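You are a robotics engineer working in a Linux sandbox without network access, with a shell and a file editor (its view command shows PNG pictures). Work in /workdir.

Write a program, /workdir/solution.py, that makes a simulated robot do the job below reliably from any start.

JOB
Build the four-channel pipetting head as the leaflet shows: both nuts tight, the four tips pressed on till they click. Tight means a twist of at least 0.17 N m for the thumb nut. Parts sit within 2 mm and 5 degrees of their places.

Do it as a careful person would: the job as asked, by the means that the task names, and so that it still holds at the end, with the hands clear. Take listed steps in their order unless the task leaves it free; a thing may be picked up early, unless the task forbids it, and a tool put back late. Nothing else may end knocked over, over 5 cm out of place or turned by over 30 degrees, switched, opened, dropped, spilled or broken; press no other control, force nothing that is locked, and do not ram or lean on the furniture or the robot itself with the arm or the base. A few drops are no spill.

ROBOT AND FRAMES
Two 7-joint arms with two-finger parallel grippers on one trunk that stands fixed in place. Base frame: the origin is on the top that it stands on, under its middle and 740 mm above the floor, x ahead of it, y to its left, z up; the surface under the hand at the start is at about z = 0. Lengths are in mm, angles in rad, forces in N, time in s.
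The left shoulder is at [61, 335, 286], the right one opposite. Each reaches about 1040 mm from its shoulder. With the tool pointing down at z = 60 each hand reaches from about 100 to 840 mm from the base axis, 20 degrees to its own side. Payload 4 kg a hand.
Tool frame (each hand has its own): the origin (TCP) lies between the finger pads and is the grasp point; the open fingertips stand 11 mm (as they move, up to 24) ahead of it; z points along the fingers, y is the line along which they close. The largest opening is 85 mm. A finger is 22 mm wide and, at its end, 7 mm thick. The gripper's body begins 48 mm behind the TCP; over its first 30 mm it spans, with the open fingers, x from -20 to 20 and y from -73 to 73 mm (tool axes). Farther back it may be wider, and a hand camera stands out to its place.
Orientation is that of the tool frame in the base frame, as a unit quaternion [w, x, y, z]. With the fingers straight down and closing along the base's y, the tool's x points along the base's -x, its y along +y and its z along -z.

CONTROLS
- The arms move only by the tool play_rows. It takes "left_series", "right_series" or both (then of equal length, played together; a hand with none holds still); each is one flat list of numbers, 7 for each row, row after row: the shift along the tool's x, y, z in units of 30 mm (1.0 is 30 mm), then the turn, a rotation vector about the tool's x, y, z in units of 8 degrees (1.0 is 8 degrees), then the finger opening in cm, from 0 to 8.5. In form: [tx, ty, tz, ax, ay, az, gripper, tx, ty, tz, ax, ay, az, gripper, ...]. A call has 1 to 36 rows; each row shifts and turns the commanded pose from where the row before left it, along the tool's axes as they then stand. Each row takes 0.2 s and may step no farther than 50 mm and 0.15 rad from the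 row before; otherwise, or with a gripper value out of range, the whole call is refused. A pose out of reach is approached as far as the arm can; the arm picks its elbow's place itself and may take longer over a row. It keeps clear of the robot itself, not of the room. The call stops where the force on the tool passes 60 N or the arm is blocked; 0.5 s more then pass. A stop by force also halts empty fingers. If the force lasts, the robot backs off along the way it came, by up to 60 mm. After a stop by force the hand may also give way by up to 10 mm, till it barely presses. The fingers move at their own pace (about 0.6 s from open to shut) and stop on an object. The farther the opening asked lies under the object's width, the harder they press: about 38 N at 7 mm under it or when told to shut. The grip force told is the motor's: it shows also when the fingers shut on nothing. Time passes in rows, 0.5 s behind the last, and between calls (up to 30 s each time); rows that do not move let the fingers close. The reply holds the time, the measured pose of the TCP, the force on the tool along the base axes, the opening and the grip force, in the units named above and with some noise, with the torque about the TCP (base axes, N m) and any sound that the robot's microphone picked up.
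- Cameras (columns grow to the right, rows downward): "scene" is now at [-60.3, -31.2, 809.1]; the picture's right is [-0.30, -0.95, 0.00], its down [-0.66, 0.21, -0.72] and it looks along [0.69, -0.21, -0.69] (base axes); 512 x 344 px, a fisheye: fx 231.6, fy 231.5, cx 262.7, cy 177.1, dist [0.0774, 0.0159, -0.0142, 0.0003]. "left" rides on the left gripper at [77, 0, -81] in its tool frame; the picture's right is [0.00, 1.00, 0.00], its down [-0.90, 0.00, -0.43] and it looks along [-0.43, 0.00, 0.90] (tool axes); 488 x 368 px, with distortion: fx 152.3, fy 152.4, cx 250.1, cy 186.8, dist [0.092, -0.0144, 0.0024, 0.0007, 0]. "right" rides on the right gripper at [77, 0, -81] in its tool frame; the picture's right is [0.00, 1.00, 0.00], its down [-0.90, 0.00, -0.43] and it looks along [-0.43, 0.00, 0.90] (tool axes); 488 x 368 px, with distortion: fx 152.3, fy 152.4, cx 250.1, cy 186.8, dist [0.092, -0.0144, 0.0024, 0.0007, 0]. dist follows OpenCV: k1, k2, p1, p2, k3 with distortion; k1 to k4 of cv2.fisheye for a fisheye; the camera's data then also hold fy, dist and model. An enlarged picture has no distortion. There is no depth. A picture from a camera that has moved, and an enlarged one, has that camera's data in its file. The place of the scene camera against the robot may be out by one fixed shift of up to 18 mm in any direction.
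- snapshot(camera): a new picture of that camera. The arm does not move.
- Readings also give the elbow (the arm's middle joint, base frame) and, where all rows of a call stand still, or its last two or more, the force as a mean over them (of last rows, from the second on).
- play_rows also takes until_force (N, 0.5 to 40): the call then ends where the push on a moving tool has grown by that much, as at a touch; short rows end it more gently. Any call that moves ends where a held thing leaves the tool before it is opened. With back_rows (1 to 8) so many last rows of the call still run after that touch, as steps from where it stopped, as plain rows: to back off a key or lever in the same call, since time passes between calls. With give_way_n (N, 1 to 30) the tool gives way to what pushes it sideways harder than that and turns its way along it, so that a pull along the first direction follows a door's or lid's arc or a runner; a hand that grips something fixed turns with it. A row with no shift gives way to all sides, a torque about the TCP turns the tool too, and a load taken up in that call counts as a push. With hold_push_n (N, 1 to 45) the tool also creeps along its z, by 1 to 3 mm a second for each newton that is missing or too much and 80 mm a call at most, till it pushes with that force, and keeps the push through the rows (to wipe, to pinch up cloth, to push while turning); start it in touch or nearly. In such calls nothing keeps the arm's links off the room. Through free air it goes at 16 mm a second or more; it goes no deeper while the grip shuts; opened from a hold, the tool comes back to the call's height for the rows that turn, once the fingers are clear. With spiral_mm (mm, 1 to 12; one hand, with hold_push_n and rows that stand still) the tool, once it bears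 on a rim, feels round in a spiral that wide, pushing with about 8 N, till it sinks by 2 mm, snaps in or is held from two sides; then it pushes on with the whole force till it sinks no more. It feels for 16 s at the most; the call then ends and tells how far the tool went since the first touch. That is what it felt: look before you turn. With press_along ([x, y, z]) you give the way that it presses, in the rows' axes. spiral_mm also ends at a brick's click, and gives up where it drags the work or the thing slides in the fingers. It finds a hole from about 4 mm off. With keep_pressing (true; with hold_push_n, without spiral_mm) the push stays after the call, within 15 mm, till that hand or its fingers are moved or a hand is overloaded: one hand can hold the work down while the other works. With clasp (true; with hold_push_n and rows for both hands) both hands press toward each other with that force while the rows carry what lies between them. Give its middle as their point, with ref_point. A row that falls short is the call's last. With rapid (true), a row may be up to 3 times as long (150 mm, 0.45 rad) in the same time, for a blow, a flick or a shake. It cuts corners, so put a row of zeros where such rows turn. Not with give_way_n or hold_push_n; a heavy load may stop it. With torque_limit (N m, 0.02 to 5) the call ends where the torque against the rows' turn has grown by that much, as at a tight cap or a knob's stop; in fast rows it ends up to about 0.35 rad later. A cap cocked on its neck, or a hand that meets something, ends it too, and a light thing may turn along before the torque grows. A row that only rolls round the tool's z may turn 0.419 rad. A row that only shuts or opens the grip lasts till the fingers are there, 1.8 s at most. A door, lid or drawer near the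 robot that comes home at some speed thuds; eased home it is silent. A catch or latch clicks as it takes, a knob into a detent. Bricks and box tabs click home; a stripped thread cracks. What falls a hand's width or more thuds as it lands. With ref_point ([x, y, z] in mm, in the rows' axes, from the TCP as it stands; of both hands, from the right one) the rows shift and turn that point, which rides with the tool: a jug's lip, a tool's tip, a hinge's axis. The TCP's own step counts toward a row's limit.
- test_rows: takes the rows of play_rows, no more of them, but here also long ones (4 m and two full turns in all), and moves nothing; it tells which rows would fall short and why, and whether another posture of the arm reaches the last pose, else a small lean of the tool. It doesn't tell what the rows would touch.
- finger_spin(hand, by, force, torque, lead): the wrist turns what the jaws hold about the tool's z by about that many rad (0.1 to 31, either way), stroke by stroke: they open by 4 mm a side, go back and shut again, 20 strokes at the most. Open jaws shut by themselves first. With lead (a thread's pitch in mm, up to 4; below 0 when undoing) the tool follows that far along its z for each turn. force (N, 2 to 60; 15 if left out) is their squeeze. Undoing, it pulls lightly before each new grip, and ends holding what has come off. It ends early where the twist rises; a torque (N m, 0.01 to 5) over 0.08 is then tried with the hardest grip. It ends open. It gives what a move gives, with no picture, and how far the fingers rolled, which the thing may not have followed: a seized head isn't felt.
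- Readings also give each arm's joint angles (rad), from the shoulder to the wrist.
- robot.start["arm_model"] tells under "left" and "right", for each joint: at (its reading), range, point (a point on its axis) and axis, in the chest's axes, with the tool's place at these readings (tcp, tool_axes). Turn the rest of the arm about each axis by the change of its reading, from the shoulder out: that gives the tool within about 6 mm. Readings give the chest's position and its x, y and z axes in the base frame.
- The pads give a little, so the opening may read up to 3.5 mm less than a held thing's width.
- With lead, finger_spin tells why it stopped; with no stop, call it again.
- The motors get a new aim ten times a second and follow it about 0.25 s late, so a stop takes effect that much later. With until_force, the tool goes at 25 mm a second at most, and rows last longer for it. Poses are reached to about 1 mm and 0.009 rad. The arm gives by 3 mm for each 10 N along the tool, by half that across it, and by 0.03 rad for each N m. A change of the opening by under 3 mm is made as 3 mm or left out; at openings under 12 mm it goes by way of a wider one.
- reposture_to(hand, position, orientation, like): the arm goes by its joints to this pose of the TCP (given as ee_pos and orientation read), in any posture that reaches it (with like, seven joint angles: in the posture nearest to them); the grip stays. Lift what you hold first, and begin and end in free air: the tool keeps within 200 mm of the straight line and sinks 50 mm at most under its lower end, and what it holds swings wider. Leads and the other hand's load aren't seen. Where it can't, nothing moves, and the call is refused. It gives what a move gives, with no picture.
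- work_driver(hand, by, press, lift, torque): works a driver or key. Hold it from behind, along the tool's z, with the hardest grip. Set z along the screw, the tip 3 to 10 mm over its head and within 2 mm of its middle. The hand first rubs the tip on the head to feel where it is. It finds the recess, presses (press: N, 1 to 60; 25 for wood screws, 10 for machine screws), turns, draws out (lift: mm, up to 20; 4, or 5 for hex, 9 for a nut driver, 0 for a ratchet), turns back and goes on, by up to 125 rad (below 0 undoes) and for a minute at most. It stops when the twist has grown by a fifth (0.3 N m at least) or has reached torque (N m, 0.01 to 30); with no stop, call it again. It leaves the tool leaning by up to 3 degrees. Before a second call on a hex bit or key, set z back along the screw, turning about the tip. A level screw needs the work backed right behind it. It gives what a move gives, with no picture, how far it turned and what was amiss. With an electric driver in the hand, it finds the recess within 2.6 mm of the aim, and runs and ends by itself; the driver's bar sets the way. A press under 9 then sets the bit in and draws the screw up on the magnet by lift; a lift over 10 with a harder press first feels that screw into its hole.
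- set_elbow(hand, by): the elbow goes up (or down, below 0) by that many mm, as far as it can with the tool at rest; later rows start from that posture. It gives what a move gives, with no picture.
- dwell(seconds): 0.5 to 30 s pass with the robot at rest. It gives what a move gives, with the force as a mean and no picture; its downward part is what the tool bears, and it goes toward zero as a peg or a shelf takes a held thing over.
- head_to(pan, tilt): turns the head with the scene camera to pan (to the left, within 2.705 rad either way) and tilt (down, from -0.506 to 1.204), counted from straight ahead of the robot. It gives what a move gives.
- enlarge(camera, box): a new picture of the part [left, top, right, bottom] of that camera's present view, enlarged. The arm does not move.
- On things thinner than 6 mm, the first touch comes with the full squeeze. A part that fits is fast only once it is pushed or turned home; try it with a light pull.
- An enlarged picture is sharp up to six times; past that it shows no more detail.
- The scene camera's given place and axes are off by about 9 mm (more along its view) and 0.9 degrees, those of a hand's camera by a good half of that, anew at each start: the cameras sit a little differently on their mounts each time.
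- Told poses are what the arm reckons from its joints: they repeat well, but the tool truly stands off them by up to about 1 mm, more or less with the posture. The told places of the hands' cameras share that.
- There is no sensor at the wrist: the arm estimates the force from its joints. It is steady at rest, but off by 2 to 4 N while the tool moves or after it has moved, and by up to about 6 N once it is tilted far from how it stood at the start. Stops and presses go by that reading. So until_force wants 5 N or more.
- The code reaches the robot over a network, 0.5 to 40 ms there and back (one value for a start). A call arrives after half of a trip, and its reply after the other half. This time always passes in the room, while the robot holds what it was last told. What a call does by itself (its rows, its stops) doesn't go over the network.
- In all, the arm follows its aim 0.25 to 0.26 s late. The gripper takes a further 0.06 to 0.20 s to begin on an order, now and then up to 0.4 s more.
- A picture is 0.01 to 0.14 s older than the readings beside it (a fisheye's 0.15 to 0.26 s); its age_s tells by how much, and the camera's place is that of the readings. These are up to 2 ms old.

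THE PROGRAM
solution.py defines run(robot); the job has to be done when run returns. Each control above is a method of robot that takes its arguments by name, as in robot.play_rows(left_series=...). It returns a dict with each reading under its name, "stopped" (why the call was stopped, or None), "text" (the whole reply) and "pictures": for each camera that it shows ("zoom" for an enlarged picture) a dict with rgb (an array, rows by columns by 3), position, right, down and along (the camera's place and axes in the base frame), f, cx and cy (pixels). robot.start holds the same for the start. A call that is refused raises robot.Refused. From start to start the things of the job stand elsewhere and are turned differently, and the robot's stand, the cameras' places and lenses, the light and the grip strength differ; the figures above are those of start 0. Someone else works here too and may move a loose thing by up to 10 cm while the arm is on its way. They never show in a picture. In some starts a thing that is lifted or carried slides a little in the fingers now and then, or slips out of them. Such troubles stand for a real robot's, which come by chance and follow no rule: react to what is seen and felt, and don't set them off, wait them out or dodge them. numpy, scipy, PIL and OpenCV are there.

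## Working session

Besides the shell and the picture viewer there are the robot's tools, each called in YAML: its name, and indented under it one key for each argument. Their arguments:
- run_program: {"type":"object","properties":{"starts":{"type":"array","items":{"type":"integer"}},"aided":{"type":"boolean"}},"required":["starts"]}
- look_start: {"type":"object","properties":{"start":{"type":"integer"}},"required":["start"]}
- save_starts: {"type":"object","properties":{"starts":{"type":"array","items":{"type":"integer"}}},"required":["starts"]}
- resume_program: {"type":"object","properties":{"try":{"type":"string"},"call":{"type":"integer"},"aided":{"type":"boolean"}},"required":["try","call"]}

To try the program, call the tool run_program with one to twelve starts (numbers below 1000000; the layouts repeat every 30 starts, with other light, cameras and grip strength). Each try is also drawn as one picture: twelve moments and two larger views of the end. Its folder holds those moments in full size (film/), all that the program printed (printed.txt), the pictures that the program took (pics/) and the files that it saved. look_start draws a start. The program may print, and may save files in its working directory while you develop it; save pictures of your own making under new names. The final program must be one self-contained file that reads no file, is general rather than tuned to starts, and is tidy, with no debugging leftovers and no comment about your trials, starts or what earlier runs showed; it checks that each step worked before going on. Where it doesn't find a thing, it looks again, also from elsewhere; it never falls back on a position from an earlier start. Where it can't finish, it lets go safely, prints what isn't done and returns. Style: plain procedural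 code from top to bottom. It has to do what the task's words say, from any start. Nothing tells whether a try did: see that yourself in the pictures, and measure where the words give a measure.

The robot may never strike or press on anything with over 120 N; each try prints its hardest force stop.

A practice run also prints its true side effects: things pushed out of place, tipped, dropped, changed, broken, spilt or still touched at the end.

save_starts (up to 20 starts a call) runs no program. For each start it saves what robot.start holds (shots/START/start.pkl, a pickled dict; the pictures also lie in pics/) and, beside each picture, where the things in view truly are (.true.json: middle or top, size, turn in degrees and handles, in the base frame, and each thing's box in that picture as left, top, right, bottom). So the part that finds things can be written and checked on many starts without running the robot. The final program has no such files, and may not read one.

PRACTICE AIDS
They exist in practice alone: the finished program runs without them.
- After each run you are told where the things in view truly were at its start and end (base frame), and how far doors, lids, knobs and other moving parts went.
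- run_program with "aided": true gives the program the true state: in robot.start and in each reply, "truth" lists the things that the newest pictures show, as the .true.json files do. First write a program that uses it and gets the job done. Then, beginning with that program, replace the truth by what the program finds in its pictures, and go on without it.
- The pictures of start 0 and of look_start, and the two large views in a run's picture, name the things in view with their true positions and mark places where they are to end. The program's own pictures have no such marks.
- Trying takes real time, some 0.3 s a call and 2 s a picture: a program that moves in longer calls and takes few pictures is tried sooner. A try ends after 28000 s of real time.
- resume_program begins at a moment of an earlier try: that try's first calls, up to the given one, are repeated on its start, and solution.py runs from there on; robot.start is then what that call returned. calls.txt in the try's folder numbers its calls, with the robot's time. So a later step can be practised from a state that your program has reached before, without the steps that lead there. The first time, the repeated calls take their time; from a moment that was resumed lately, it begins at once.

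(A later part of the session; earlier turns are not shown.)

```bash
cd /workdir && cat src/g_run.py; cat dev/z_log.py; cat dev/z_smoke.py
```

```text
# ---------------------------------------------------------------- the job

def begin(robot):
    job = SimpleNamespace(robot=robot, reading=robot.start, things=[], held=None, lost_at=None, base={}, parking={}, ready={},
                          table_colour={}, opening=dict.fromkeys(HANDS, 30.0), lens=dict(robot.start["pictures"]),
                          barred={hand: [] for hand in HANDS}, raised_at=None, first_overview=None, unchanged=None, empty=[],
                          correction={camera: np.eye(4) for camera in (*HANDS, "scene")})
    job.aim = {hand: measured(job, hand) for hand in HANDS}
    job.mount = {hand: inverse(job.aim[hand]) @ told_pose(job.lens[hand]) for hand in HANDS}
    add_thing(job, "table", np.eye(4))
    add_thing(job, "robot", np.eye(4))
    return job


def fit_camera(job, views, base):
    """Fits the place of a hand's camera to its pictures of the head's foot, and gives (score, pose of the foot).
    Each picture is first matched by itself; the differences between them tell roughly where the camera sits."""
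    hand = views[0].camera
    poses = [frame((*base[:2, 3], z), (0, 0, heading(base[:2, 0]) + yaw)) for yaw in (-0.03, 0, 0.03) for z in (-12, 0, 12)]
    seen = [best_of(fit(job, [view], "base", pose, SLIDE_AND_TURN + twists([15 * UP]), (8, 5, 3, 2))
                    for _, pose in search(job, [view], "base", poses, 56, 5))[1] for view in views[:3]]
    slopes = np.vstack([np.column_stack([np.eye(3)[:, :2], -camera_pose(job, view)[:3, :3]]) for view in views[:3]])
    x, y, *shift = np.linalg.lstsq(slopes, np.concatenate([pose[:3, 3] for pose in seen]), rcond=None)[0]
    job.correction[hand] = job.correction[hand] @ frame(shift)
    pose = frame((x, y, 0), (0, 0, heading(sum(seen)[:2, 0])))
    return fit(job, views, "base", pose, SLIDE_AND_TURN, (9, 7, 5, 3, 2, 2), calibrate=True)


def calibrate(job, hand):
    """Takes pictures of the head's foot from three sides and two heights, to learn where it and the camera are."""
    base = things_of(job, "base")[0].pose
    for turn in (0, 0.3, -0.3):
        views = []
        for roll, height in ((-2.05, 260), (0, 260), (2.05, 260), (2.05, 135), (0, 135), (-2.05, 135)):
            travel(job, hand, tool_pose(hand, (*base[:2, 3], height), roll + turn))
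            views.append(look_at(job, hand, base[:3, 3], 310 if height > 200 else 260))
        note_table_colour(job, views[:3])
        job.correction[hand] = np.eye(4)
        score, job.base[hand] = fit_camera(job, views, base)
        if score > 0.53:
            return
    raise Trouble(f"the {hand} camera does not show the head's foot")


def find_the_head(job):
    """Finds the head's foot and what stands round the table, and brings all three cameras to agree on it."""
    raise_the_arms(job)
    job.reading = job.robot.head_to(pan=0.0, tilt=1.1)
    job.lens["scene"] = job.robot.snapshot(camera="scene")["pictures"]["scene"]
    view = overview(job)
    note_table_colour(job, [view])
    score, pose = find_flat(job, view, "base", (350, 0), 380, 0, SLIDE_AND_TURN + twists([15 * UP]))
    if score < 0.45:
        raise Trouble("the head's foot is not to be seen")
    job.correction["scene"] = inverse(view.told) @ shifted(view.told, -pose[2, 3] * UP)
    base = add_thing(job, "base", shifted(pose, -pose[2, 3] * UP) @ spin(np.pi * (pose[:3, 1] @ pose[:3, 3] < 0)))
    find_surroundings(job, view)
    for hand in HANDS:
        calibrate(job, hand)
    error = blend(*job.base.values(), 0.5) @ inverse(base.pose)
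    job.correction["scene"] = inverse(view.told) @ error @ camera_pose(job, view)
    for thing in job.things[2:]:
        thing.pose = error @ thing.pose


def unchanged_part(view, first):
    """A stand-in for an overview in which only that is open which is the same as in the first one, and was empty then."""
    change = cv2.GaussianBlur(view.light - first.light, (0, 0), 1.5)
    change = reduce(np.maximum, [np.abs(channel - np.median(channel[::8, ::8])) for channel in cv2.split(change)])
    changed = cv2.dilate((change > 0.09).astype(np.uint8), np.ones((17, 17), np.uint8))
    return SimpleNamespace(camera=view.camera, told=view.told, f=view.f, centre=view.centre,
                           hidden=view.hidden | first.hidden | changed, maps={}, masked={})


def strike_off(job, view):
    """Strikes off the loose things that an overview should show and does not, and hides all the others in it."""
    hide_known(job, view, [thing for thing in job.things if not thing.seen_by])
    for thing in [thing for thing in job.things if thing.seen_by and thing.kind != "stand"]:
        shown = sample(job, view, "open", 1.0, apply(thing.pose, rim_of(thing.solids[0], 1.2))).mean() > 0.95
        if shown and search(job, [view], thing.kind, [thing.pose], 9)[0][0] < 0.25:
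            lose(job, thing)
    hide_known(job, view, job.things)


def look_in_seat(job, kind, seat):
    """A part that was lost may have fallen into its place; it is then taken out and put in properly."""
    seat = shifted(seat, FIRST_TOUCH.get(kind, 0) * UP)
    hand = hover_over(job, middle_of(kind, seat), 200)
    if score_at(job, hand, kind, seat, 2) > 0.4:
        add_thing(job, kind, seat, hand)


def survey(job, kind=None, seat=None):
    """Looks for what is missing with the scene camera, then with the hands: where it was last, where the scene camera
    cannot see, and everywhere else. At first it passes over whatever has not changed since the job began."""
    base = things_of(job, "base")[0].pose
    centre = base[:3, 3] if job.lost_at is None else job.lost_at * [1, 1, 0]
    grid = apply(base, [(x, y, 0) for x in range(-440, 441, 220) for y in (-280, -90, 100, 290)])
    view = overview(job)
    strike_off(job, view)
    masks = [unchanged_part(view, job.first_overview), None] if job.first_overview else [None]
    job.unchanged = masks[0]
    find_missing(job, view)
    if kind in missing(job) and size_of((centre - seat[:3, 3])[:2]) < 30:
        look_in_seat(job, kind, seat)
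    for job.unchanged in masks:
        if missing(job) and job.unchanged is not masks[0]:
            find_missing(job, view)
        seen = [sample(job, job.unchanged or view, "open", 3.0, point + 70 * AROUND).mean() for point in grid]
        for point in (centre, *grid[np.argsort(size_of(grid - centre) + 500 * np.array(seen))]):
            if missing(job):
                with suppress(Trouble):
                    find_missing(job, look_at(job, hover_over(job, point, 300), point, 330))
    job.first_overview = job.first_overview or SimpleNamespace(light=view.light.astype(np.float16), hidden=view.hidden)
    job.lost_at = None


def free_the_hands(job):
    """After trouble: puts down what a hand still holds, or notes where it was lost."""
    held = job.held
    if held:
        play(job, held.hand, [], 5)
        job.lost_at = measured(job, held.hand)[:3, 3]
        if not is_gripping(job, held.hand, held.kind):
            job.held = None
            return
        spots = free_spots(job, held.kind, job.things)
        lying = lying_goals(job, held.kind, spots, job.things) if abs(lean_of(held.hold)) > MOST_LEAN else []
        try:
            set_down(job, standing_goals(held.kind, spots) + [(cost + 10, pose) for cost, pose in lying])
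        except Trouble:
            park(job, held.hand)
            raise


def make_room(job, thing, planner):
    """Sets aside one of the loose parts that keep the planner from finding a way at a thing. Tells whether there was one."""
    middle = middle_of(thing.kind, thing.pose)
    near = [(size_of(other.pose[:2, 3] - middle[:2]), other) for kind in PLACES for other in loose(job, kind)]
    near = [other for distance, other in sorted(near, key=lambda entry: entry[0]) if distance < 150 and other is not thing]
    needed = 0
    for count in range(len(near), 0, -1):
        rest = [other for other in job.things if not any(other is gone for gone in near[:count])]
        if not planner(SimpleNamespace(**{**vars(job), "things": rest}), thing):
            break
        needed = count
    for other in (near[:needed][::-1] + near[needed:])[:4] if needed else ():
        plan = pick_up(job, [other], None)
        if plan:
            set_down(job, [(cost + 10 * (size_of(pose[:3, 3] - middle) < 150), pose) for cost, pose in plan.goals])
            return True
    return False


def free_up(job, thing):
    """Helps a part that cannot be gripped as it is noted: by a closer look, by making room, or by sliding it."""
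    if not thing.examined:
        hand = hover_over(job, middle_of(thing.kind, thing.pose), 200)
        examine(job, thing, hand, job.aim[hand])
    elif not (make_room(job, thing, best_plan) or nudge(job, thing) or make_room(job, thing, pushes)):
        doubt(job, thing)
        raise Trouble(f"the {NAME[thing.kind]} cannot be reached")


def fit_part(job, kind, place):
    """Sees a part into its place, trying again after whatever goes wrong. What has fallen on the head goes first."""
    base = things_of(job, "base")[0]
    seat = seat_of(base.pose, kind, place)
    job.barred, job.empty = {hand: [] for hand in HANDS}, []
    for _ in range(16):
        try:
            free_the_hands(job)
            if missing(job) and (job.lost_at is not None or not loose(job, kind)):
                survey(job, kind, seat)
            if not loose(job, kind):
                break
            in_the_way = [thing for other in PLACES for thing in loose(job, other)
                          if thing.pose[2, 3] > 25 and room_at([base], [[*thing.pose[:2, 3], 4]])[0] < 0]
            things = in_the_way or loose(job, kind)
            plan = pick_up(job, things, None if in_the_way else seat)
            if plan is None:
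                free_up(job, things[0])
            elif plan.direct:
                mount(job, place)
                return
            else:
                set_down(job, plan.goals)
        except (Trouble, job.robot.Refused) as trouble:
            print(f"Trying again: {trouble}.")
    raise Trouble(f"a {NAME[kind]} could not be {'fitted' if loose(job, kind) else 'found'}")


def clear_the_hands(job):
    """Puts down what is still held, if need be straight under the hand, and parks both arms."""
    errors = (Trouble, job.robot.Refused)
    with suppress(*errors):
        free_the_hands(job)
    if job.held:
        with suppress(*errors):
            feel_toward(job, job.held.hand, shifted(job.aim[job.held.hand], -foot_height(job) * UP), 9)
            withdraw(job, job.held.hand, job.held.kind)
    for hand in job.parking:
        with suppress(*errors):
            park(job, hand)


def run(robot):
    job = begin(robot)
    steps_left = [(kind, place) for kind, places in PLACES.items() for place in places]
    try:
        find_the_head(job)
        survey(job)
        while steps_left:
            kind, place = steps_left[0]
            fit_part(job, kind, place)
            if kind == "nut":
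                tighten(job, job.things[-1], place)
            if (kind, place) == ("tip", CHANNELS[-1]):
                line_up_the_tips(job)
            steps_left.pop(0)
        print("The pipetting head is built.")
    except (Trouble, robot.Refused) as trouble:
        print(f"Stopped: {trouble}. Not done:", ", ".join(NAME[kind] for kind, _ in steps_left))
    clear_the_hands(job)


# ======== dev instrumentation
import os, time, pickle
os.makedirs('dbg', exist_ok=True)
np.set_printoptions(precision=2, suppress=True, linewidth=250)
_D = SimpleNamespace(n=0, truth=[], job=None, t0=time.time(), calls=0, fits=[], f=open('log.txt', 'w'))
_NM = {'piston': 'piston', 'ring': 'seal ring', 'cylinder': 'cylinder', 'guide': 'guide plate', 'clamp': 'clamp plate', 'tip': 'pipette tip', 'nut': 'thumb nut'}
def _log(*a):
    print('%6.1f c%d' % (_D.job.reading.get('clock', 0) if _D.job else 0, _D.calls), *a, file=_D.f, flush=True)
_print = print
def print(*a, **k):
    _print(*a, **k)
    if 'file' not in k: _log('PRINT', *a)
def _show(job, views, items, tag, scale=1.0):
    ims = []
    for view in views:
        im = (255 * (view.rgb / 255.) ** .7).astype('u1')
        if tag.startswith('upd'): im[view.hidden > 0] //= np.array([1, 1, 2], 'u1')
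        for kind, pose in items:
            if kind in ('table', 'robot', 'stand'): continue
            if apply(inverse(camera_pose(job, view)), pose[:3, 3])[2] < 30: continue
            for u, v in project(job, view, placed_outline(job, view, kind, pose, 6)[0]):
                if 0 <= u < im.shape[1] - 2 and 0 <= v < im.shape[0] - 2: im[int(v):int(v) + 2, int(u):int(u) + 2] = (255, 0, 255)
        ims.append(im)
    _D.n += 1
    name = 'dbg/%03d_%s.jpg' % (_D.n, tag)
    cv2.imwrite(name, np.hstack([cv2.resize(i, ims[0].shape[1::-1]) for i in ims])[..., ::-1], [1, 88])
    return name[4:]
def _true(kind, pose):
    m = middle_of(kind, pose)
    c = [(size_of(m - t['centre']), t) for t in _D.truth if t['name'] == _NM.get(kind)]
    if not c: return ''
    t = min(c, key=lambda e: e[0])[1]
    return f"TRUE d={m - t['centre']} tilt {t.get('tilt')}"
def _dump(job, tag, **k):
    if not DUMP: return
    for v in k.get('views', []): v.maps = {}; v.masked = {}
    light = [(v, v.light) for v in k.get('views', [])]
    for v, _ in light: v.light = None
    pickle.dump(dict(job={a: (None if a in ('first_overview', 'unchanged') else b) for a, b in vars(job).items() if a not in ('robot', 'lens', 'reading')}, reading={a: b for a, b in job.reading.items() if a not in ('pictures', 'truth')}, truth=_D.truth, **k), open('dbg/%03d_%s.pkl' % (_D.n + 1, tag), 'wb'))
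    for v, l in light: v.light = l
DUMP = True
class _Robot:
    def __init__(s, r): s._r = r; s.start = r.start; s.Refused = r.Refused
    def __getattr__(s, name):
        def call(**k):
            _D.calls += 1
            try: out = getattr(s._r, name)(**k)
            except s.Refused as e:
                _log('REFUSED', name, str(e)[:200]); raise
            if out.get('truth'): _D.truth = out['truth']
            text = out.get('text', '')
            heard = [l for l in text.split('\n') if 'heard' in l]
            if heard or out.get('stopped') and 'as much as was asked' not in out['stopped']: _log('   ', name, 'stopped:', out.get('stopped'), *heard)
            if name == 'test_rows' and 'short' in text: _log('    test_rows', text[:260].replace('\n', ' '))
            if name in ('finger_spin', 'set_elbow', 'reposture_to'):
                h = k['hand']; _log('   ', name, h, out['clock'], np.array(out.get(h + '_joint angles')), out.get(h + '_ee_pos'), *[l for l in text.split('\n') if l.startswith(('fingers', 'strokes'))])
            return out
        return call
def _wrap(name):
    def deco(f):
        old = globals()[name]
        globals()[name] = lambda *a, **k: f(old, *a, **k)
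    return deco
@_wrap('begin')
def _(old, robot):
    _D.job = old(_Robot(robot)); return _D.job
@_wrap('fit')
def _(old, job, views, kind, pose, free, *a, **k):
    if k.get('calibrate'): _dump(job, 'calib', views=views, pose=pose)
    out = old(job, views, kind, pose, free, *a, **k); _D.last = (views, kind, out); _D.fits = _D.fits[-8:] + [out]
    if k.get('calibrate'):
        c = job.correction[views[0].camera]
        _log('calib', views[0].camera, '%.2f' % out[0], out[1][:3, 3], '%.4f' % heading(out[1][:2, 0]), c[:3, 3], turn_of(c) * 1000, _show(job, views, [(kind, out[1])], 'calib'))
    return out
@_wrap('strike_off')
def _(old, job, view):
    before = list(job.things); _dump(job, 'ovw', views=[view]); _D.before = before; old(job, view)
@_wrap('find_missing')
def _(old, job, view):
    before = getattr(_D, 'before', None) or list(job.things); _D.before = None; t0 = time.time()
    if view.camera != 'scene': _dump(job, 'upd', views=[view])
    old(job, view)
    _log('update', view.camera, 'masked' if job.unchanged else '', 'gone', [(t.kind, t.pose[:3, 3]) for t in before if not any(t is u for u in job.things)], 'missing', missing(job), _show(job, [view], [(t.kind, t.pose) for t in job.things], 'upd'), '%.0fs' % (time.time() - t0))
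    new = [t for t in job.things if not any(t is u for u in before)]
    if len(new) < 8:
        for t in new: _log('    new', t.kind, t.pose[:3, 3], 'tilt %.2f' % tilt_of(t.pose), _true(t.kind, t.pose))
@_wrap('nudge')
def _(old, job, thing):
    _log('NUDGE', thing.kind, thing.pose[:3, 3]); _dump(job, 'nudge', thing=thing); return old(job, thing)
@_wrap('locate')
def _(old, job, views, thing):
    _dump(job, 'loc', views=views, thing=thing); s, p = old(job, views, thing)
    _log('locate', thing.kind, views[0].camera, '%.2f' % s, p[:3, 3], 'tilt %.2f' % tilt_of(p), 'moved', middle_of(thing.kind, p) - middle_of(thing.kind, thing.pose), _true(thing.kind, p), _show(job, views, [(thing.kind, p)], 'loc'))
    return s, p
@_wrap('slid_hold')
def _(old, job, views, knocked):
    k, hold, tool = job.held.kind, job.held.hold, measured(job, job.held.hand); _dump(job, 'held', views=views, hold=hold)
    _D.fits = []; r = old(job, views, knocked); s, h = best_of(_D.fits)
    _log('  held', len(views), '%.2f' % search(job, views, k, [hold], 0.9, axes=np.eye(3)[:2])[0][0], '%.2f' % s, 'd', h[:3, 3] - hold[:3, 3], 'dlean %.3f' % (lean_of(h) - lean_of(hold)), 'open', job.reading[job.held.hand + '_opening'], _true(k, tool @ hold), _show(job, views, [(k, h)], 'held'))
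    return r
@_wrap('check_hold')
def _(old, job, knocked):
    b = job.held.hold; r = old(job, knocked)
    if r: _log('  SLID', job.held.hold[:3, 3] - b[:3, 3], '%.3f' % (lean_of(job.held.hold) - lean_of(b)))
    return r
@_wrap('move')
def _(old, job, hand, path, rest=0):
    try: old(job, hand, path, rest)
    except Trouble:
        _log('  MOVEFAIL', hand, 'at', measured(job, hand)[:3, 3], 'goal', path[-1][:3, 3], turn_of(inverse(path[-1]) @ measured(job, hand)), np.array(job.reading[hand + '_joint angles']), [l for l in job.reading['text'].split('\n') if not l.startswith(('left_', 'right_', 'chest', 'head', 'clock'))]); raise
@_wrap('grasp')
def _(old, job, thing, hand, pose):
    h = inverse(pose) @ thing.pose
    _log('grasp', thing.kind, hand, 'hold', h[:3, 3], 'lean %.2f tilt %.2f roll %.2f strain %.2f' % (lean_of(h), np.pi - tilt_of(pose), roll_of(hand, pose), strain(hand, pose)))
    return old(job, thing, hand, pose)
@_wrap('feel_toward')
def _(old, job, hand, goal, force, *a):
    r = old(job, hand, goal, force, *a); m = measured(job, hand)
    _log('  feel', force, 'touch' if job.reading['stopped'] else '', 'off', m[:3, 3] - goal[:3, 3], 'F', job.reading[hand + '_ft_force'], 'foot %.1f' % foot_height(job) if job.held else '')
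    return r
@_wrap('score_at')
def _(old, job, hand, kind, seat, reach):
    r = old(job, hand, kind, seat, reach); views, _, (s, p) = _D.last; _dump(job, 'seat', views=views, kind=kind, seat=seat)
    _log('seat', kind, '%.2f' % s, p[:3, 3] - seat[:3, 3], _true(kind, seat), _show(job, views, [(kind, p)], 'seat'), 'real %.0f' % (time.time() - _D.t0))
    return r
@_wrap('tighten')
def _(old, job, nut, place):
    try: old(job, nut, place)
    finally: _log('tightened', nut.pose[:3, 3], _true('nut', nut.pose))
@_wrap('set_down')
def _(old, job, goals):
    old(job, goals); t = job.things[-1]; _log('set_down', t.kind, t.pose[:3, 3], '%.2f' % tilt_of(t.pose))
@_wrap('best_plan')
def _(old, job, thing, seat=None):
    t = time.time(); p = old(job, thing, seat)
    if p is None or not p.direct or time.time() - t > 3: _log('  plan', thing.kind, thing.pose[:3, 3], p and (p.hand, round(p.cost, 1), p.direct), '%.0fs' % (time.time() - t))
    return p
@_wrap('leaning_tips')
def _(old, job, hand):
    r = old(job, hand); views = _D.last[0]; _dump(job, 'tips', views=views)
    for (s, p), place in zip(_D.fits[-4:], CHANNELS):
        seat = seat_of(job.base[hand], 'tip', place)
        _log('  tip', '%.2f' % s, middle_of('tip', p) - middle_of('tip', seat), 'tilt %.1f' % np.degrees(tilt_of(p)), _true('tip', p))
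    _log('leaning', len(r), hand, _show(job, views, [('tip', p) for s, p in _D.fits[-4:]], 'tips'))
    return r
_S = [0]
@_wrap('fit_part')
def _(old, job, kind, place):
    _S[0] += 1
    if _S[0] > 2: raise Trouble('smoke')
    old(job, kind, place)
```

run_program:
  starts: [20,21,22,23,24]

```text
start 20: the program ran to its end; ended at 1224 s after 589 calls; force stops 0; side effects: none; picture: runs/031_start20/film.png
truly, at the start (base frame, mm): piston middle [310.0, 386.0, 46.0], turned 87.0 degrees; seal ring middle [357.0, 452.0, 5.0], turned -6.0 degrees; piston middle [308.0, 344.0, 46.0], turned 87.0 degrees; seal ring middle [201.0, 316.0, 5.0], turned 36.0 degrees; piston middle [306.0, 302.0, 46.0], turned 87.0 degrees; seal ring middle [407.0, 64.0, 5.0], turned 104.0 degrees; cylinder middle [384.0, -171.0, 32.0], turned -76.0 degrees; piston middle [304.0, 260.0, 46.0], turned 87.0 degrees; seal ring middle [246.0, 196.0, 5.0], turned 60.0 degrees; guide plate middle [407.0, 295.0, 18.0], turned -78.0 degrees; clamp plate middle [466.0, 308.0, 18.0], turned -78.0 degrees; pipette tip middle [317.0, -144.0, 54.0], turned 75.0 degrees; pipette tip middle [306.0, -184.0, 54.0], turned 75.0 degrees; pipette tip middle [295.0, -225.0, 54.0], turned 75.0 degrees; pipette tip middle [284.0, -265.0, 54.0], turned 75.0 degrees; thumb nut middle [426.0, -138.0, 7.0], turned 172.0 degrees
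truly, at the end (base frame, mm): piston middle [280.0, 41.0, 62.0], turned 90.0 degrees; seal ring middle [280.0, 95.0, 75.0], turned -17.0 degrees; cylinder middle [280.0, 68.0, 111.0], turned -84.0 degrees; piston middle [280.0, 96.0, 62.0], turned 67.0 degrees; seal ring middle [280.0, 68.0, 75.0], turned 127.0 degrees; cylinder middle [280.0, 95.0, 111.0], turned 14.0 degrees; piston middle [280.0, 68.0, 62.0], turned -56.0 degrees; seal ring middle [280.0, 41.0, 75.0], turned 105.0 degrees; cylinder middle [280.0, 41.0, 111.0], turned -110.0 degrees; piston middle [280.0, 14.0, 62.0], turned 90.0 degrees; seal ring middle [280.0, 14.0, 75.0], turned 59.0 degrees; cylinder middle [280.0, 14.0, 111.0], turned -134.0 degrees; guide plate middle [280.0, 55.0, 66.0], turned -90.0 degrees; clamp plate middle [280.0, 55.0, 124.0], turned -90.0 degrees; pipette tip middle [280.0, 41.0, 170.0], turned 79.0 degrees; pipette tip middle [280.0, 14.0, 170.0], turned 79.0 degrees
The pipetting head is built.

start 21: the program ran to its end; ended at 1292 s after 648 calls; force stops 0; side effects: none; picture: runs/031_start21/film.png
truly, at the start (base frame, mm): piston middle [362.0, 268.0, 46.0], turned 89.0 degrees; seal ring middle [293.0, 392.0, 5.0], turned 9.0 degrees; cylinder middle [241.0, -156.0, 32.0], turned 28.0 degrees; piston middle [361.0, 226.0, 46.0], turned 89.0 degrees; seal ring middle [430.0, 350.0, 5.0], turned 17.0 degrees; cylinder middle [485.0, -198.0, 8.0], turned 141.0 degrees; piston middle [361.0, 184.0, 46.0], turned 89.0 degrees; seal ring middle [252.0, 257.0, 5.0], turned 45.0 degrees; cylinder middle [393.0, -9.0, 32.0], turned -92.0 degrees; piston middle [360.0, 142.0, 46.0], turned 89.0 degrees; seal ring middle [171.0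, 131.0, 5.0], turned 100.0 degrees; cylinder middle [201.0, -288.0, 32.0], turned -78.0 degrees; guide plate middle [481.0, 187.0, 18.0], turned -61.0 degrees; clamp plate middle [534.0, 216.0, 18.0], turned -61.0 degrees; pipette tip middle [427.0, -194.0, 54.0], turned 105.0 degrees; pipette tip middle [438.0, -234.0, 54.0], turned 105.0 degrees
truly, at the end (base frame, mm): piston middle [330.0, -59.0, 62.0], turned 68.0 degrees; seal ring middle [330.0, -59.0, 75.0], turned -93.0 degrees; cylinder middle [330.0, -31.0, 111.0], turned -39.0 degrees; piston middle [330.0, -86.0, 62.0], turned 90.0 degrees; seal ring middle [330.0, -4.0, 75.0], turned 18.0 degrees; cylinder middle [330.0, -86.0, 111.0], turned -73.0 degrees; piston middle [330.0, -4.0, 62.0], turned 90.0 degrees; seal ring middle [330.0, -31.0, 75.0], turned 134.0 degrees; cylinder middle [330.0, -4.0, 111.0], turned -2.0 degrees; piston middle [330.0, -31.0, 62.0], turned 101.0 degrees; seal ring middle [330.0, -86.0, 75.0], turned 156.0 degrees; cylinder middle [330.0, -59.0, 111.0], turned -78.0 degrees; guide plate middle [330.0, -45.0, 66.0], turned -90.0 degrees; clamp plate middle [330.0, -45.0, 124.0], turned -90.0 degrees; pipette tip middle [330.0, -86.0, 170.0], turned 111.0 degrees; pipette tip middle [330.0, -59.0, 170.0], turned 113.0 degrees
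The pipetting head is built.

start 22: the program ran to its end; ended at 1311 s after 645 calls; force stops 0; side effects: none; picture: runs/031_start22/film.png
truly, at the start (base frame, mm): piston middle [221.0, 150.0, 46.0], turned 86.0 degrees; seal ring middle [622.0, 84.0, 5.0], turned -109.0 degrees; piston middle [219.0, 109.0, 46.0], turned 86.0 degrees; seal ring middle [421.0, 1.0, 5.0], turned 99.0 degrees; cylinder middle [259.0, -102.0, 32.0], turned 145.0 degrees; piston middle [216.0, 67.0, 46.0], turned 86.0 degrees; seal ring middle [397.0, -78.0, 5.0], turned -155.0 degrees; cylinder middle [263.0, -514.0, 32.0], turned -140.0 degrees; piston middle [213.0, 25.0, 46.0], turned 86.0 degrees; seal ring middle [241.0, -139.0, 5.0], turned -132.0 degrees; cylinder middle [394.0, -256.0, 32.0], turned -56.0 degrees; guide plate middle [344.0, 134.0, 18.0], turned -62.0 degrees; clamp plate middle [398.0, 162.0, 18.0], turned -62.0 degrees; pipette tip middle [409.0, -351.0, 54.0], turned 84.0 degrees; pipette tip middle [404.0, -392.0, 54.0], turned 84.0 degrees; pipette tip middle [399.0, -434.0, 54.0], turned 84.0 degrees
truly, at the end (base frame, mm): piston middle [330.0, -158.0, 62.0], turned 90.0 degrees; seal ring middle [330.0, -104.0, 75.0], turned -122.0 degrees; cylinder middle [331.0, -185.0, 111.0], turned -52.0 degrees; piston middle [330.0, -105.0, 62.0], turned 68.0 degrees; seal ring middle [330.0, -186.0, 75.0], turned 110.0 degrees; cylinder middle [330.0, -105.0, 111.0], turned -147.0 degrees; piston middle [330.0, -132.0, 62.0], turned 68.0 degrees; seal ring middle [330.0, -158.0, 75.0], turned 93.0 degrees; cylinder middle [330.0, -131.0, 111.0], turned -83.0 degrees; piston middle [330.0, -186.0, 62.0], turned 91.0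 degrees; seal ring middle [330.0, -131.0, 75.0], turned -97.0 degrees; cylinder middle [331.0, -158.0, 111.0], turned -79.0 degrees; guide plate middle [330.0, -145.0, 66.0], turned -90.0 degrees; clamp plate middle [330.0, -145.0, 124.0], turned -90.0 degrees; pipette tip middle [331.0, -185.0, 170.0], turned 91.0 degrees; pipette tip middle [330.0, -105.0, 170.0], turned -78.0 degrees
Trying again: the seal ring is not where it was.
The pipetting head is built.

start 23: the program ran to its end; ended at 1323 s after 660 calls; force stops 0; side effects: none; picture: runs/031_start23/film.png
truly, at the start (base frame, mm): piston middle [262.0, 333.0, 46.0], turned 88.0 degrees; seal ring middle [129.0, -10.0, 5.0], turned -175.0 degrees; cylinder middle [259.0, 87.0, 40.0], turned -110.0 degrees; piston middle [261.0, 291.0, 46.0], turned 88.0 degrees; cylinder middle [91.0, -230.0, 32.0], turned 65.0 degrees; piston middle [259.0, 249.0, 46.0], turned 88.0 degrees; seal ring middle [182.0, 152.0, 5.0], turned -40.0 degrees; cylinder middle [287.0, -162.0, 32.0], turned -77.0 degrees; piston middle [257.0, 207.0, 46.0], turned 88.0 degrees; seal ring middle [115.0, 28.0, 5.0], turned -142.0 degrees; cylinder middle [140.0, -251.0, 44.0], turned -139.0 degrees; guide plate middle [353.0, 284.0, 18.0], turned -80.0 degrees; clamp plate middle [413.0, 294.0, 18.0], turned -80.0 degrees; pipette tip middle [220.0, -164.0, 54.0], turned 84.0 degrees; pipette tip middle [216.0, -205.0, 54.0], turned 84.0 degrees; pipette tip middle [211.0, -247.0, 54.0], turned 84.0 degrees
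truly, at the end (base frame, mm): piston middle [230.0, -35.0, 62.0], turned 101.0 degrees; seal ring middle [230.0, -9.0, 75.0], turned 137.0 degrees; cylinder middle [230.0, -36.0, 111.0], turned 171.0 degrees; piston middle [230.0, -8.0, 62.0], turned 89.0 degrees; seal ring middle [230.0, 45.0, 75.0], turned 74.0 degrees; cylinder middle [230.0, -9.0, 111.0], turned -58.0 degrees; piston middle [230.0, 45.0, 62.0], turned 67.0 degrees; seal ring middle [230.0, 18.0, 75.0], turned -29.0 degrees; cylinder middle [230.0, 18.0, 111.0], turned -43.0 degrees; piston middle [230.0, 19.0, 62.0], turned 67.0 degrees; seal ring middle [230.0, -36.0, 75.0], turned 103.0 degrees; cylinder middle [230.0, 45.0, 111.0], turned 121.0 degrees; guide plate middle [230.0, 5.0, 66.0], turned -90.0 degrees; clamp plate middle [230.0, 5.0, 123.0], turned -90.0 degrees; pipette tip middle [230.0, -9.0, 170.0], turned 91.0 degrees; pipette tip middle [230.0, 45.0, 170.0], turned 79.0 degrees
Trying again: the seal ring cannot be put there as it is held.
Trying again: the fingers did not get round the seal ring.
The pipetting head is built.

start 24: the program ran to its end; ended at 1223 s after 620 calls; force stops 0; side effects: none; picture: runs/031_start24/film.png
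truly, at the start (base frame, mm): seal ring middle [420.0, -7.0, 5.0], turned -169.0 degrees; cylinder middle [268.0, -219.0, 32.0], turned 85.0 degrees; seal ring middle [212.0, -4.0, 5.0], turned 163.0 degrees; cylinder middle [492.0, -309.0, 32.0], turned 38.0 degrees; seal ring middle [449.0, -185.0, 5.0], turned -71.0 degrees; piston middle [282.0, 65.0, 46.0], turned 85.0 degrees; cylinder middle [234.0, -291.0, 32.0], turned -61.0 degrees; guide plate middle [461.0, 112.0, 18.0], turned -55.0 degrees; clamp plate middle [510.0, 146.0, 18.0], turned -55.0 degrees; pipette tip middle [447.0, -314.0, 54.0], turned 56.0 degrees; pipette tip middle [424.0, -349.0, 54.0], turned 56.0 degrees; pipette tip middle [401.0, -384.0, 54.0], turned 56.0 degrees; pipette tip middle [377.0, -419.0, 54.0], turned 56.0 degrees; thumb nut middle [410.0, -183.0, 7.0], turned 175.0 degrees; plate rest middle [485.0, 129.0, 7.0], turned -55.0 degrees; peg board middle [392.0, -353.0, 12.0], turned -124.0 degrees
truly, at the end (base frame, mm): seal ring middle [330.0, -131.0, 75.0], turned 123.0 degrees; cylinder middle [330.0, -104.0, 111.0], turned 141.0 degrees; seal ring middle [330.0, -159.0, 75.0], turned 141.0 degrees; cylinder middle [330.0, -186.0, 111.0], turned 94.0 degrees; seal ring middle [330.0, -104.0, 75.0], turned 19.0 degrees; cylinder middle [330.0, -159.0, 111.0], turned 180.0 degrees; seal ring middle [330.0, -186.0, 75.0], turned -85.0 degrees; cylinder middle [330.0, -131.0, 111.0], turned -61.0 degrees; guide plate middle [330.0, -145.0, 66.0], turned -90.0 degrees; clamp plate middle [330.0, -145.0, 124.0], turned -90.0 degrees; pipette tip middle [331.0, -131.0, 170.0], turned -113.0 degrees; pipette tip middle [330.0, -185.0, 170.0], turned 78.0 degrees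; pipette tip middle [330.0, -104.0, 170.0], turned 90.0 degrees; pipette tip middle [330.0, -159.0, 170.0], turned 56.0 degrees; thumb nut middle [330.0, -67.0, 134.0], turned 97.0 degrees; thumb nut middle [330.0, -223.0, 134.0], turned 162.0 degrees
Trying again: the fingers did not get round the seal ring.
The pipetting head is built.
```

View /workdir/runs/031_start23/film.png

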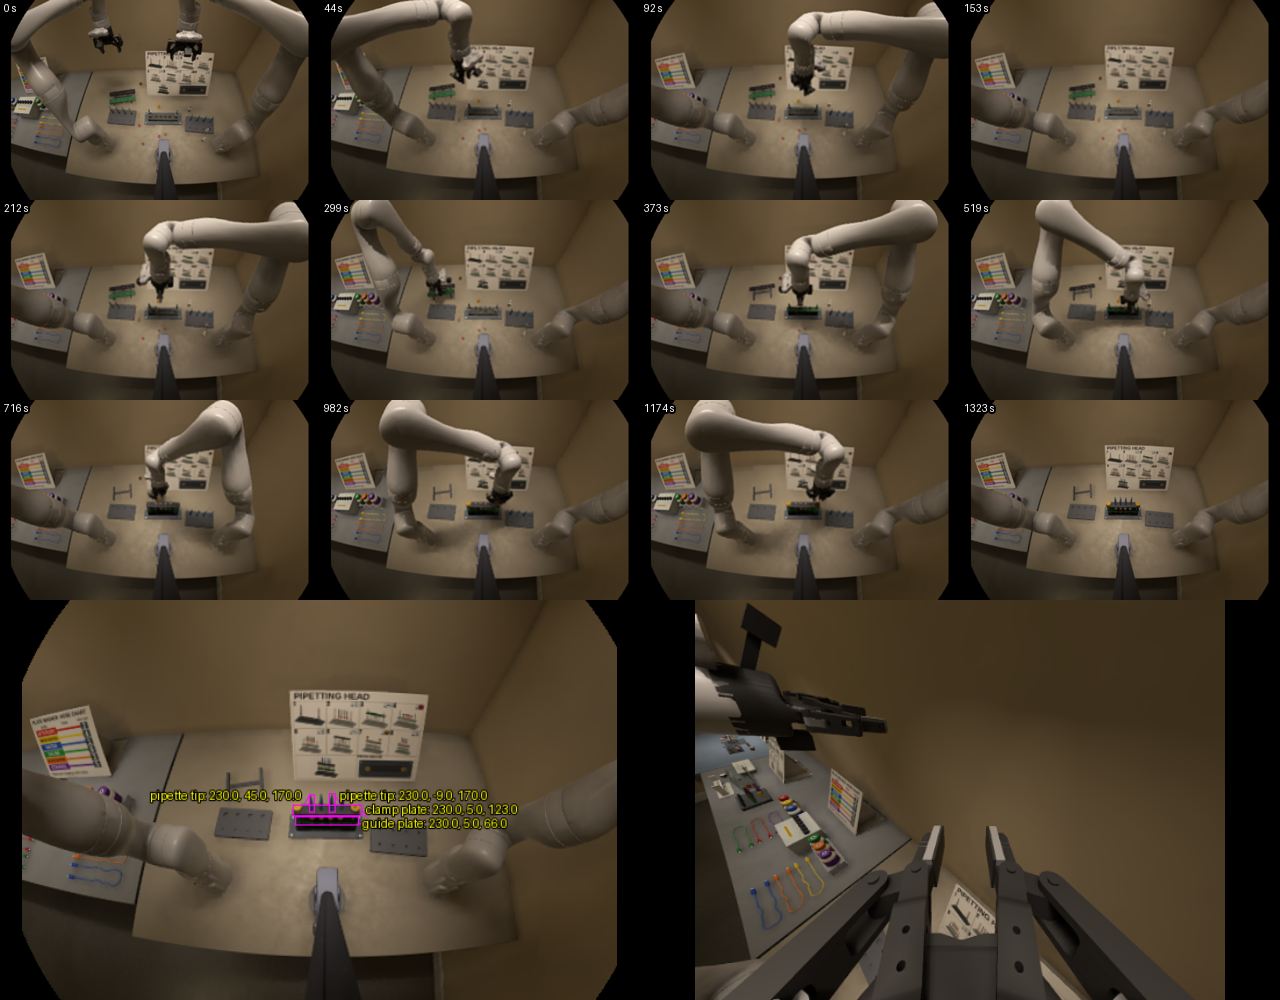

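```bash
cd /workdir && cp -r src old/src_031 && ls runs/031_start23 && cat dev/sl.py && python3 dev/sl.py 'runs/031*' | cut -c1-260
```

```text
calls.txt
dbg
film
film.png
log.txt
pics
printed.txt
solution.py
import re,glob,sys,numpy as np
for f in sorted(glob.glob(sys.argv[1]+'/log.txt')):
    kind=None;n=0
    for l in open(f):
        m=re.search(r' grasp (\w+)',l)
        if m: kind=m.group(1);n+=1
        if ' held 1 ' in l:
            t=re.search(r'TRUE d=\[(.*?)\] tilt (\d+)',l); d=np.array(re.search(r' d \[(.*?)\]',l).group(1).split(),float)
            td=np.array(t.group(1).split(),float) if t else None
            sc=l.split()[4:6]
            if kind!='tip' and (td is not None and np.abs(td).max()<20 and (np.abs(td[:2]).max()>1.6 or abs(td[2]+.3)>1.4 or 3<int(t.group(2))<177) or float(sc[1])>max(.3,1.25*float(sc[0]))):
                print(f[5:16],kind,l.strip()[:135])
        if 'left the tool' in l and 'play_rows' in l: print(f[5:16],kind,l.split()[0],'SLIP',l.split('one')[-1].strip())
        if 'feel 9 touch' in l and 'foot' in l and kind!='tip':
            z=float(l.split('foot')[1]); s={'piston':20,'guide':62,'ring':70,'cylinder':79,'clamp':119.5,'nut':133.3}[kind]
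            if z>s+1.5: print(f[5:16],kind,l.split()[0],'STUCK',z)
    print(f[5:16],'grasps',n)
031_start20 grasps 20
031_start21 nut 927.0 STUCK 138.7
031_start21 grasps 22
031_start22 grasps 20
031_start23 grasps 22
031_start24 grasps 21
```

```bash
cd /workdir && for s in 22 23 24; do echo "== $s"; grep -n -B14 -A14 'PRINT Trying' runs/031_start$s/log.txt | cut -c1-200; done
```

```text
== 22
44- 353.3 c208 locate guide right 0.80 [344.09 133.91  14.  ] tilt 0.00 moved [-0.58  1.73  0.  ]  023_loc.jpg
45- 353.3 c209 grasp guide right hold [ 0.   0.  22.4] lean -0.00 tilt 0.00 roll 1.04 strain 0.00
46- 357.5 c212   feel 9  off [ 0.61 -0.41  0.5 ] F [-0.8, -1.1, 1.6] 
47- 365.4 c218   held 1 0.65 0.64 d [ 0.03 -0.07  0.43] dlean 0.000 open 30.1  024_held.jpg
48- 373.9 c220   feel 9 touch off [ 0.05 -0.44  2.7 ] F [-2.4, -0.2, 1.7] foot 62.2
49- 377.8 c223 seat guide 0.52 [-0.28  0.16 -0.01]  025_seat.jpg real 721
50- 382.6 c226     reposture_to right 384.8 [-0.13 -0.19  0.13  1.07  0.1   0.99 -0.05] [494.3, -482.7, 809.8]
51- 393.7 c233 locate ring left 0.82 [622.03  83.67   0.  ] tilt 0.00 moved [ 2.46 -4.33  0.  ]  026_loc.jpg
52- 393.7 c234 grasp ring left hold [ 0.   0.  25.5] lean -0.00 tilt 0.00 roll -0.96 strain 0.00
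53- 398.1 c237   feel 9  off [0.37 0.13 0.9 ] F [-0.2, 1.5, 1.0] 
54- 406.6 c243   held 1 0.66 0.68 d [ 0.02  0.14 -0.56] dlean 0.000 open 15.5  027_held.jpg
55- 412.4 c245   feel 9  off [0.53 0.23 2.2 ] F [-1.1, 1.5, 8.2] foot 69.7
56- 416.5 c248 seat ring 0.36 [-0.15  0.13  0.23]  028_seat.jpg real 784
57- 423.1 c255 locate ring left 0.00 [425.85  -2.87  -7.42] tilt 1.57 moved [  8.22  -0.97 -11.92]  029_loc.jpg
58: 423.1 c255 PRINT Trying again: the seal ring is not where it was.
59- 427.1 c258     reposture_to left 429.4 [ 0.91 -0.19  0.12  1.07  0.1   0.99 -0.05] [405.5, 26.0, 810.4]
60- 429.4 c273 update scene masked gone [] missing [] 030_upd.jpg 0s
61- 429.4 c273     new ring [508.54   0.86   0.  ] tilt 0.00 
62- 442.1 c280 locate ring left 0.70 [ 241.26 -138.94    0.  ] tilt 0.00 moved [-0.05  2.24  0.  ]  031_loc.jpg
63- 442.1 c281 grasp ring left hold [ 0.   0.  25.5] lean -0.00 tilt 0.00 roll -0.96 strain 0.00
64- 446.5 c284   feel 9  off [ 0.74 -0.16  0.3 ] F [-0.5, 0.5, 1.6] 
65- 453.6 c290   held 1 0.71 0.71 d [0.04 0.12 0.1 ] dlean 0.000 open 15.5  032_held.jpg
66- 459.4 c292   feel 9  off [ 0.26 -0.21  2.5 ] F [-1.1, 2.2, 7.3] foot 70.0
67- 463.7 c295 seat ring 0.37 [-0.38  0.17  0.26]  033_seat.jpg real 877
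68- 472.4 c302 locate ring left 0.73 [396.73 -77.95   0.  ] tilt 0.00 moved [-0.25 -0.2   0.  ]  034_loc.jpg
69- 472.4 c303 grasp ring left hold [ 0.   0.  25.5] lean -0.00 tilt 0.00 roll 1.27 strain 0.00
70- 476.9 c306   feel 9  off [0.17 0.05 0.  ] F [-0.1, 1.3, 1.3] 
71- 486.2 c312   held 1 0.68 0.70 d [ 0.04  0.09 -0.16] dlean 0.000 open 15.2  035_held.jpg
72- 492.0 c314   feel 9  off [-0.01 -0.54  2.2 ] F [-1.1, 0.5, 3.9] foot 69.7
== 23
52- 372.6 c245   held 1 0.65 0.66 d [ 0.04  0.29 -0.22] dlean 0.000 open 16.0  024_held.jpg
53- 378.3 c247   feel 9  off [0.13 0.01 2.1 ] F [-0.7, -0.8, 7.1] foot 69.6
54- 382.4 c250 seat ring 0.42 [0.37 0.09 0.12]  025_seat.jpg real 750
55- 386.9 c253     reposture_to right 389.1 [ 0.89 -0.19  0.12  1.07  0.1   0.99 -0.06] [415.3, -38.9, 810.3]
56- 398.4 c260 locate ring left 0.77 [129.65 -10.23   0.  ] tilt 0.00 moved [0.58 0.17 0.  ]  026_loc.jpg
57- 398.4 c261 grasp ring left hold [-4.  -0.  25.5] lean -0.00 tilt 0.00 roll 0.58 strain 0.71
58- 404.0 c264   feel 9  off [ 0.43 -0.65 -0.1 ] F [-0.7, 0.7, 1.1] 
59- 410.9 c270   held 1 0.65 0.66 d [ 0.    0.1  -0.79] dlean 0.000 open 16.0  027_held.jpg
60- 416.6 c272   feel 9  off [ 0.53 -0.95  2.6 ] F [-1.2, 4.3, 9.7] foot 70.1
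61- 420.7 c275 seat ring 0.35 [-0.08  0.62  0.19]  028_seat.jpg real 818
62- 425.7 c278     reposture_to left 428.0 [ 0.09 -0.19 -0.01  1.07 -0.01  0.98  0.01] [517.7, 279.3, 810.1]
63- 438.9 c287 locate ring right 0.74 [115.1   27.78   0.13] tilt 0.02 moved [-0.03  0.1   0.13]  029_loc.jpg
64- 438.9 c288 grasp ring right hold [ 5.11  0.   26.56] lean 0.25 tilt 0.24 roll -0.17 strain 0.00
65- 444.2 c291   feel 9  off [ 1.31 -0.29 -0.05] F [-0.7, 0.8, 1.6] 
66: 447.3 c293 PRINT Trying again: the seal ring cannot be put there as it is held.
67- 454.3 c298   held 1 0.64 0.65 d [-0.06  0.34 -0.3 ] dlean 0.000 open 15.6  030_held.jpg
68- 457.5 c300   feel 8  off [ 0.6  -0.04 -0.23] F [-0.5, 1.5, 3.1] foot 2.1
69- 461.1 c303 seat ring 0.77 [-0.17 -0.69  0.27]  031_seat.jpg real 886
70- 461.1 c303 set_down ring [330.34 -45.34   0.  ] 0.00
71- 465.8 c310 locate ring right 0.76 [330.52 -46.21   0.  ] tilt 0.00 moved [ 0.19 -0.87  0.  ]  032_loc.jpg
72- 465.8 c311 grasp ring right hold [ 0.   0.  25.5] lean -0.00 tilt 0.00 roll 0.37 strain 0.45
73- 470.2 c314   feel 9  off [0.08 0.31 0.2 ] F [-1.3, 0.5, 1.5] 
74: 475.2 c317 PRINT Trying again: the fingers did not get round the seal ring.
75- 478.0 c320     reposture_to right 480.4 [ 0.76 -0.19  0.04  1.06  0.04  0.99 -0.02] [415.7, -38.3, 810.0]
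76- 480.4 c335 update scene masked gone [] missing [] 033_upd.jpg 1s
77- 480.4 c335     new ring [ 312.62 -123.44    0.  ] tilt 0.00 
78- 496.0 c344 locate ring left 0.79 [ 313.47 -123.93    0.  ] tilt 0.00 moved [ 0.86 -0.48  0.  ]  034_loc.jpg
79- 496.0 c345 grasp ring left hold [ 0.   0.  25.5] lean -0.00 tilt 0.00 roll 1.65 strain 0.00
80- 500.5 c348   feel 9  off [-1.07  0.23  0.5 ] F [-0.8, 2.1, 1.7] 
81- 510.8 c354   held 1 0.69 0.70 d [ 0.02  0.08 -0.15] dlean 0.000 open 15.2  035_held.jpg
82- 516.6 c356   feel 9  off [-0.63  0.66  2.4 ] F [-1.3, 1.6, 10.4] foot 69.9
83- 520.8 c359 seat ring 0.30 [-0.77  0.46  0.1 ]  036_seat.jpg real 1013
84- 530.1 c366 locate cylinder left 0.66 [ 140.08 -250.82   12.  ] tilt 0.00 moved [ 1.44 -0.68  0.  ]  037_loc.jpg
85- 530.1 c367 grasp cylinder left hold [ 0.   0.  42.2] lean -0.00 tilt 0.00 roll 1.63 strain 0.00
86- 536.1 c370   feel 9  off [0.12 0.02 0.4 ] F [-0.3, -0.1, 2.6] 
87- 546.7 c376   held 1 0.45 0.47 d [-0.01  0.16  0.55] dlean 0.000 open 15.6  038_held.jpg
88- 551.8 c378   feel 9  off [-0.89 -0.58  2.5 ] F [-0.3, 1.8, 10.1] foot 79.0
== 24
35- 279.4 c189   held 1 0.56 0.53 d [0.01 0.07 0.51] dlean 0.000 open 30.0  017_held.jpg
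36- 287.8 c191   feel 9 touch off [-0.01 -0.64  2.8 ] F [0.2, -0.4, 1.8] foot 62.3
37- 291.4 c194 seat guide 0.40 [-0.18  0.08  0.09]  018_seat.jpg real 561
38- 299.5 c201 locate ring right 0.66 [ 448.14 -185.3     0.  ] tilt 0.00 moved [-0.96  2.14  0.  ]  019_loc.jpg
39- 299.5 c202 grasp ring right hold [ 0.   0.  25.5] lean -0.00 tilt 0.00 roll -0.36 strain 0.31
40- 303.9 c205   feel 9  off [-0.14  0.1   0.5 ] F [-0.7, -1.2, 0.0] 
41- 312.5 c211   held 1 0.60 0.61 d [ 0.02  0.06 -0.23] dlean 0.000 open 15.3  020_held.jpg
42- 318.2 c213   feel 9  off [-0.01 -0.35  2.6 ] F [-2.3, -1.1, 7.1] foot 70.1
43- 322.4 c216 seat ring 0.10 [ 0.35 -0.51  0.21]  021_seat.jpg real 618
44- 327.1 c219 seat ring 0.38 [ 0.47 -0.21  0.11]  022_seat.jpg real 623
45- 333.6 c222     reposture_to right 335.9 [-0.11 -0.19  0.04  1.06  0.02  0.99 -0.01] [513.4, -408.5, 810.5]
46- 344.6 c229 locate ring left 0.80 [193.64 -84.76   0.  ] tilt 0.00 moved [-0.59 -1.65  0.  ]  023_loc.jpg
47- 344.6 c230 grasp ring left hold [ 0.   0.  25.5] lean -0.00 tilt 0.00 roll 0.87 strain 0.18
48- 348.9 c233   feel 9  off [ 0.26 -0.14  0.4 ] F [-0.5, -0.6, 0.7] 
49: 354.1 c236 PRINT Trying again: the fingers did not get round the seal ring.
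50- 358.3 c239     reposture_to left 360.5 [ 0.56 -0.19  0.04  1.06  0.03  0.99 -0.02] [465.6, 113.1, 810.0]
51- 360.5 c254 update scene masked gone [] missing [] 024_upd.jpg 0s
52- 360.5 c254     new ring [251.93 -22.67   0.  ] tilt 0.00 
53- 373.1 c263 locate ring left 0.78 [419.86  -7.07   0.  ] tilt 0.00 moved [-0.32 -1.27  0.  ]  025_loc.jpg
54- 373.1 c264 grasp ring left hold [ 0.   0.  25.5] lean -0.00 tilt 0.00 roll 0.36 strain 0.00
55- 377.4 c267   feel 9  off [ 1.34 -1.33  0.3 ] F [-0.8, -2.2, 0.3] 
56- 385.8 c273   held 1 0.71 0.71 d [ 0.02  0.18 -0.14] dlean 0.000 open 15.3  026_held.jpg
57- 391.5 c275   feel 9  off [ 0.5  -0.78  2.4 ] F [-1.4, 0.9, 5.9] foot 69.9
58- 395.6 c278 seat ring 0.34 [-0.44  0.59  0.16]  027_seat.jpg real 745
59- 402.8 c285 locate ring left 0.83 [212.03  -3.62   0.  ] tilt 0.00 moved [-0.04  0.07  0.  ]  028_loc.jpg
60- 402.8 c286 grasp ring left hold [ 0.   0.  25.5] lean -0.00 tilt 0.00 roll -0.03 strain 0.61
61- 407.2 c289   feel 9  off [-0.13  0.12  0.4 ] F [-0.5, -1.2, 0.6] 
62- 414.6 c295   held 1 0.70 0.72 d [ 0.01  0.11 -0.73] dlean 0.000 open 15.9  029_held.jpg
63- 420.3 c297   feel 9  off [-0.34 -0.41  2.3 ] F [-1.9, -1.0, 6.7] foot 69.8
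```

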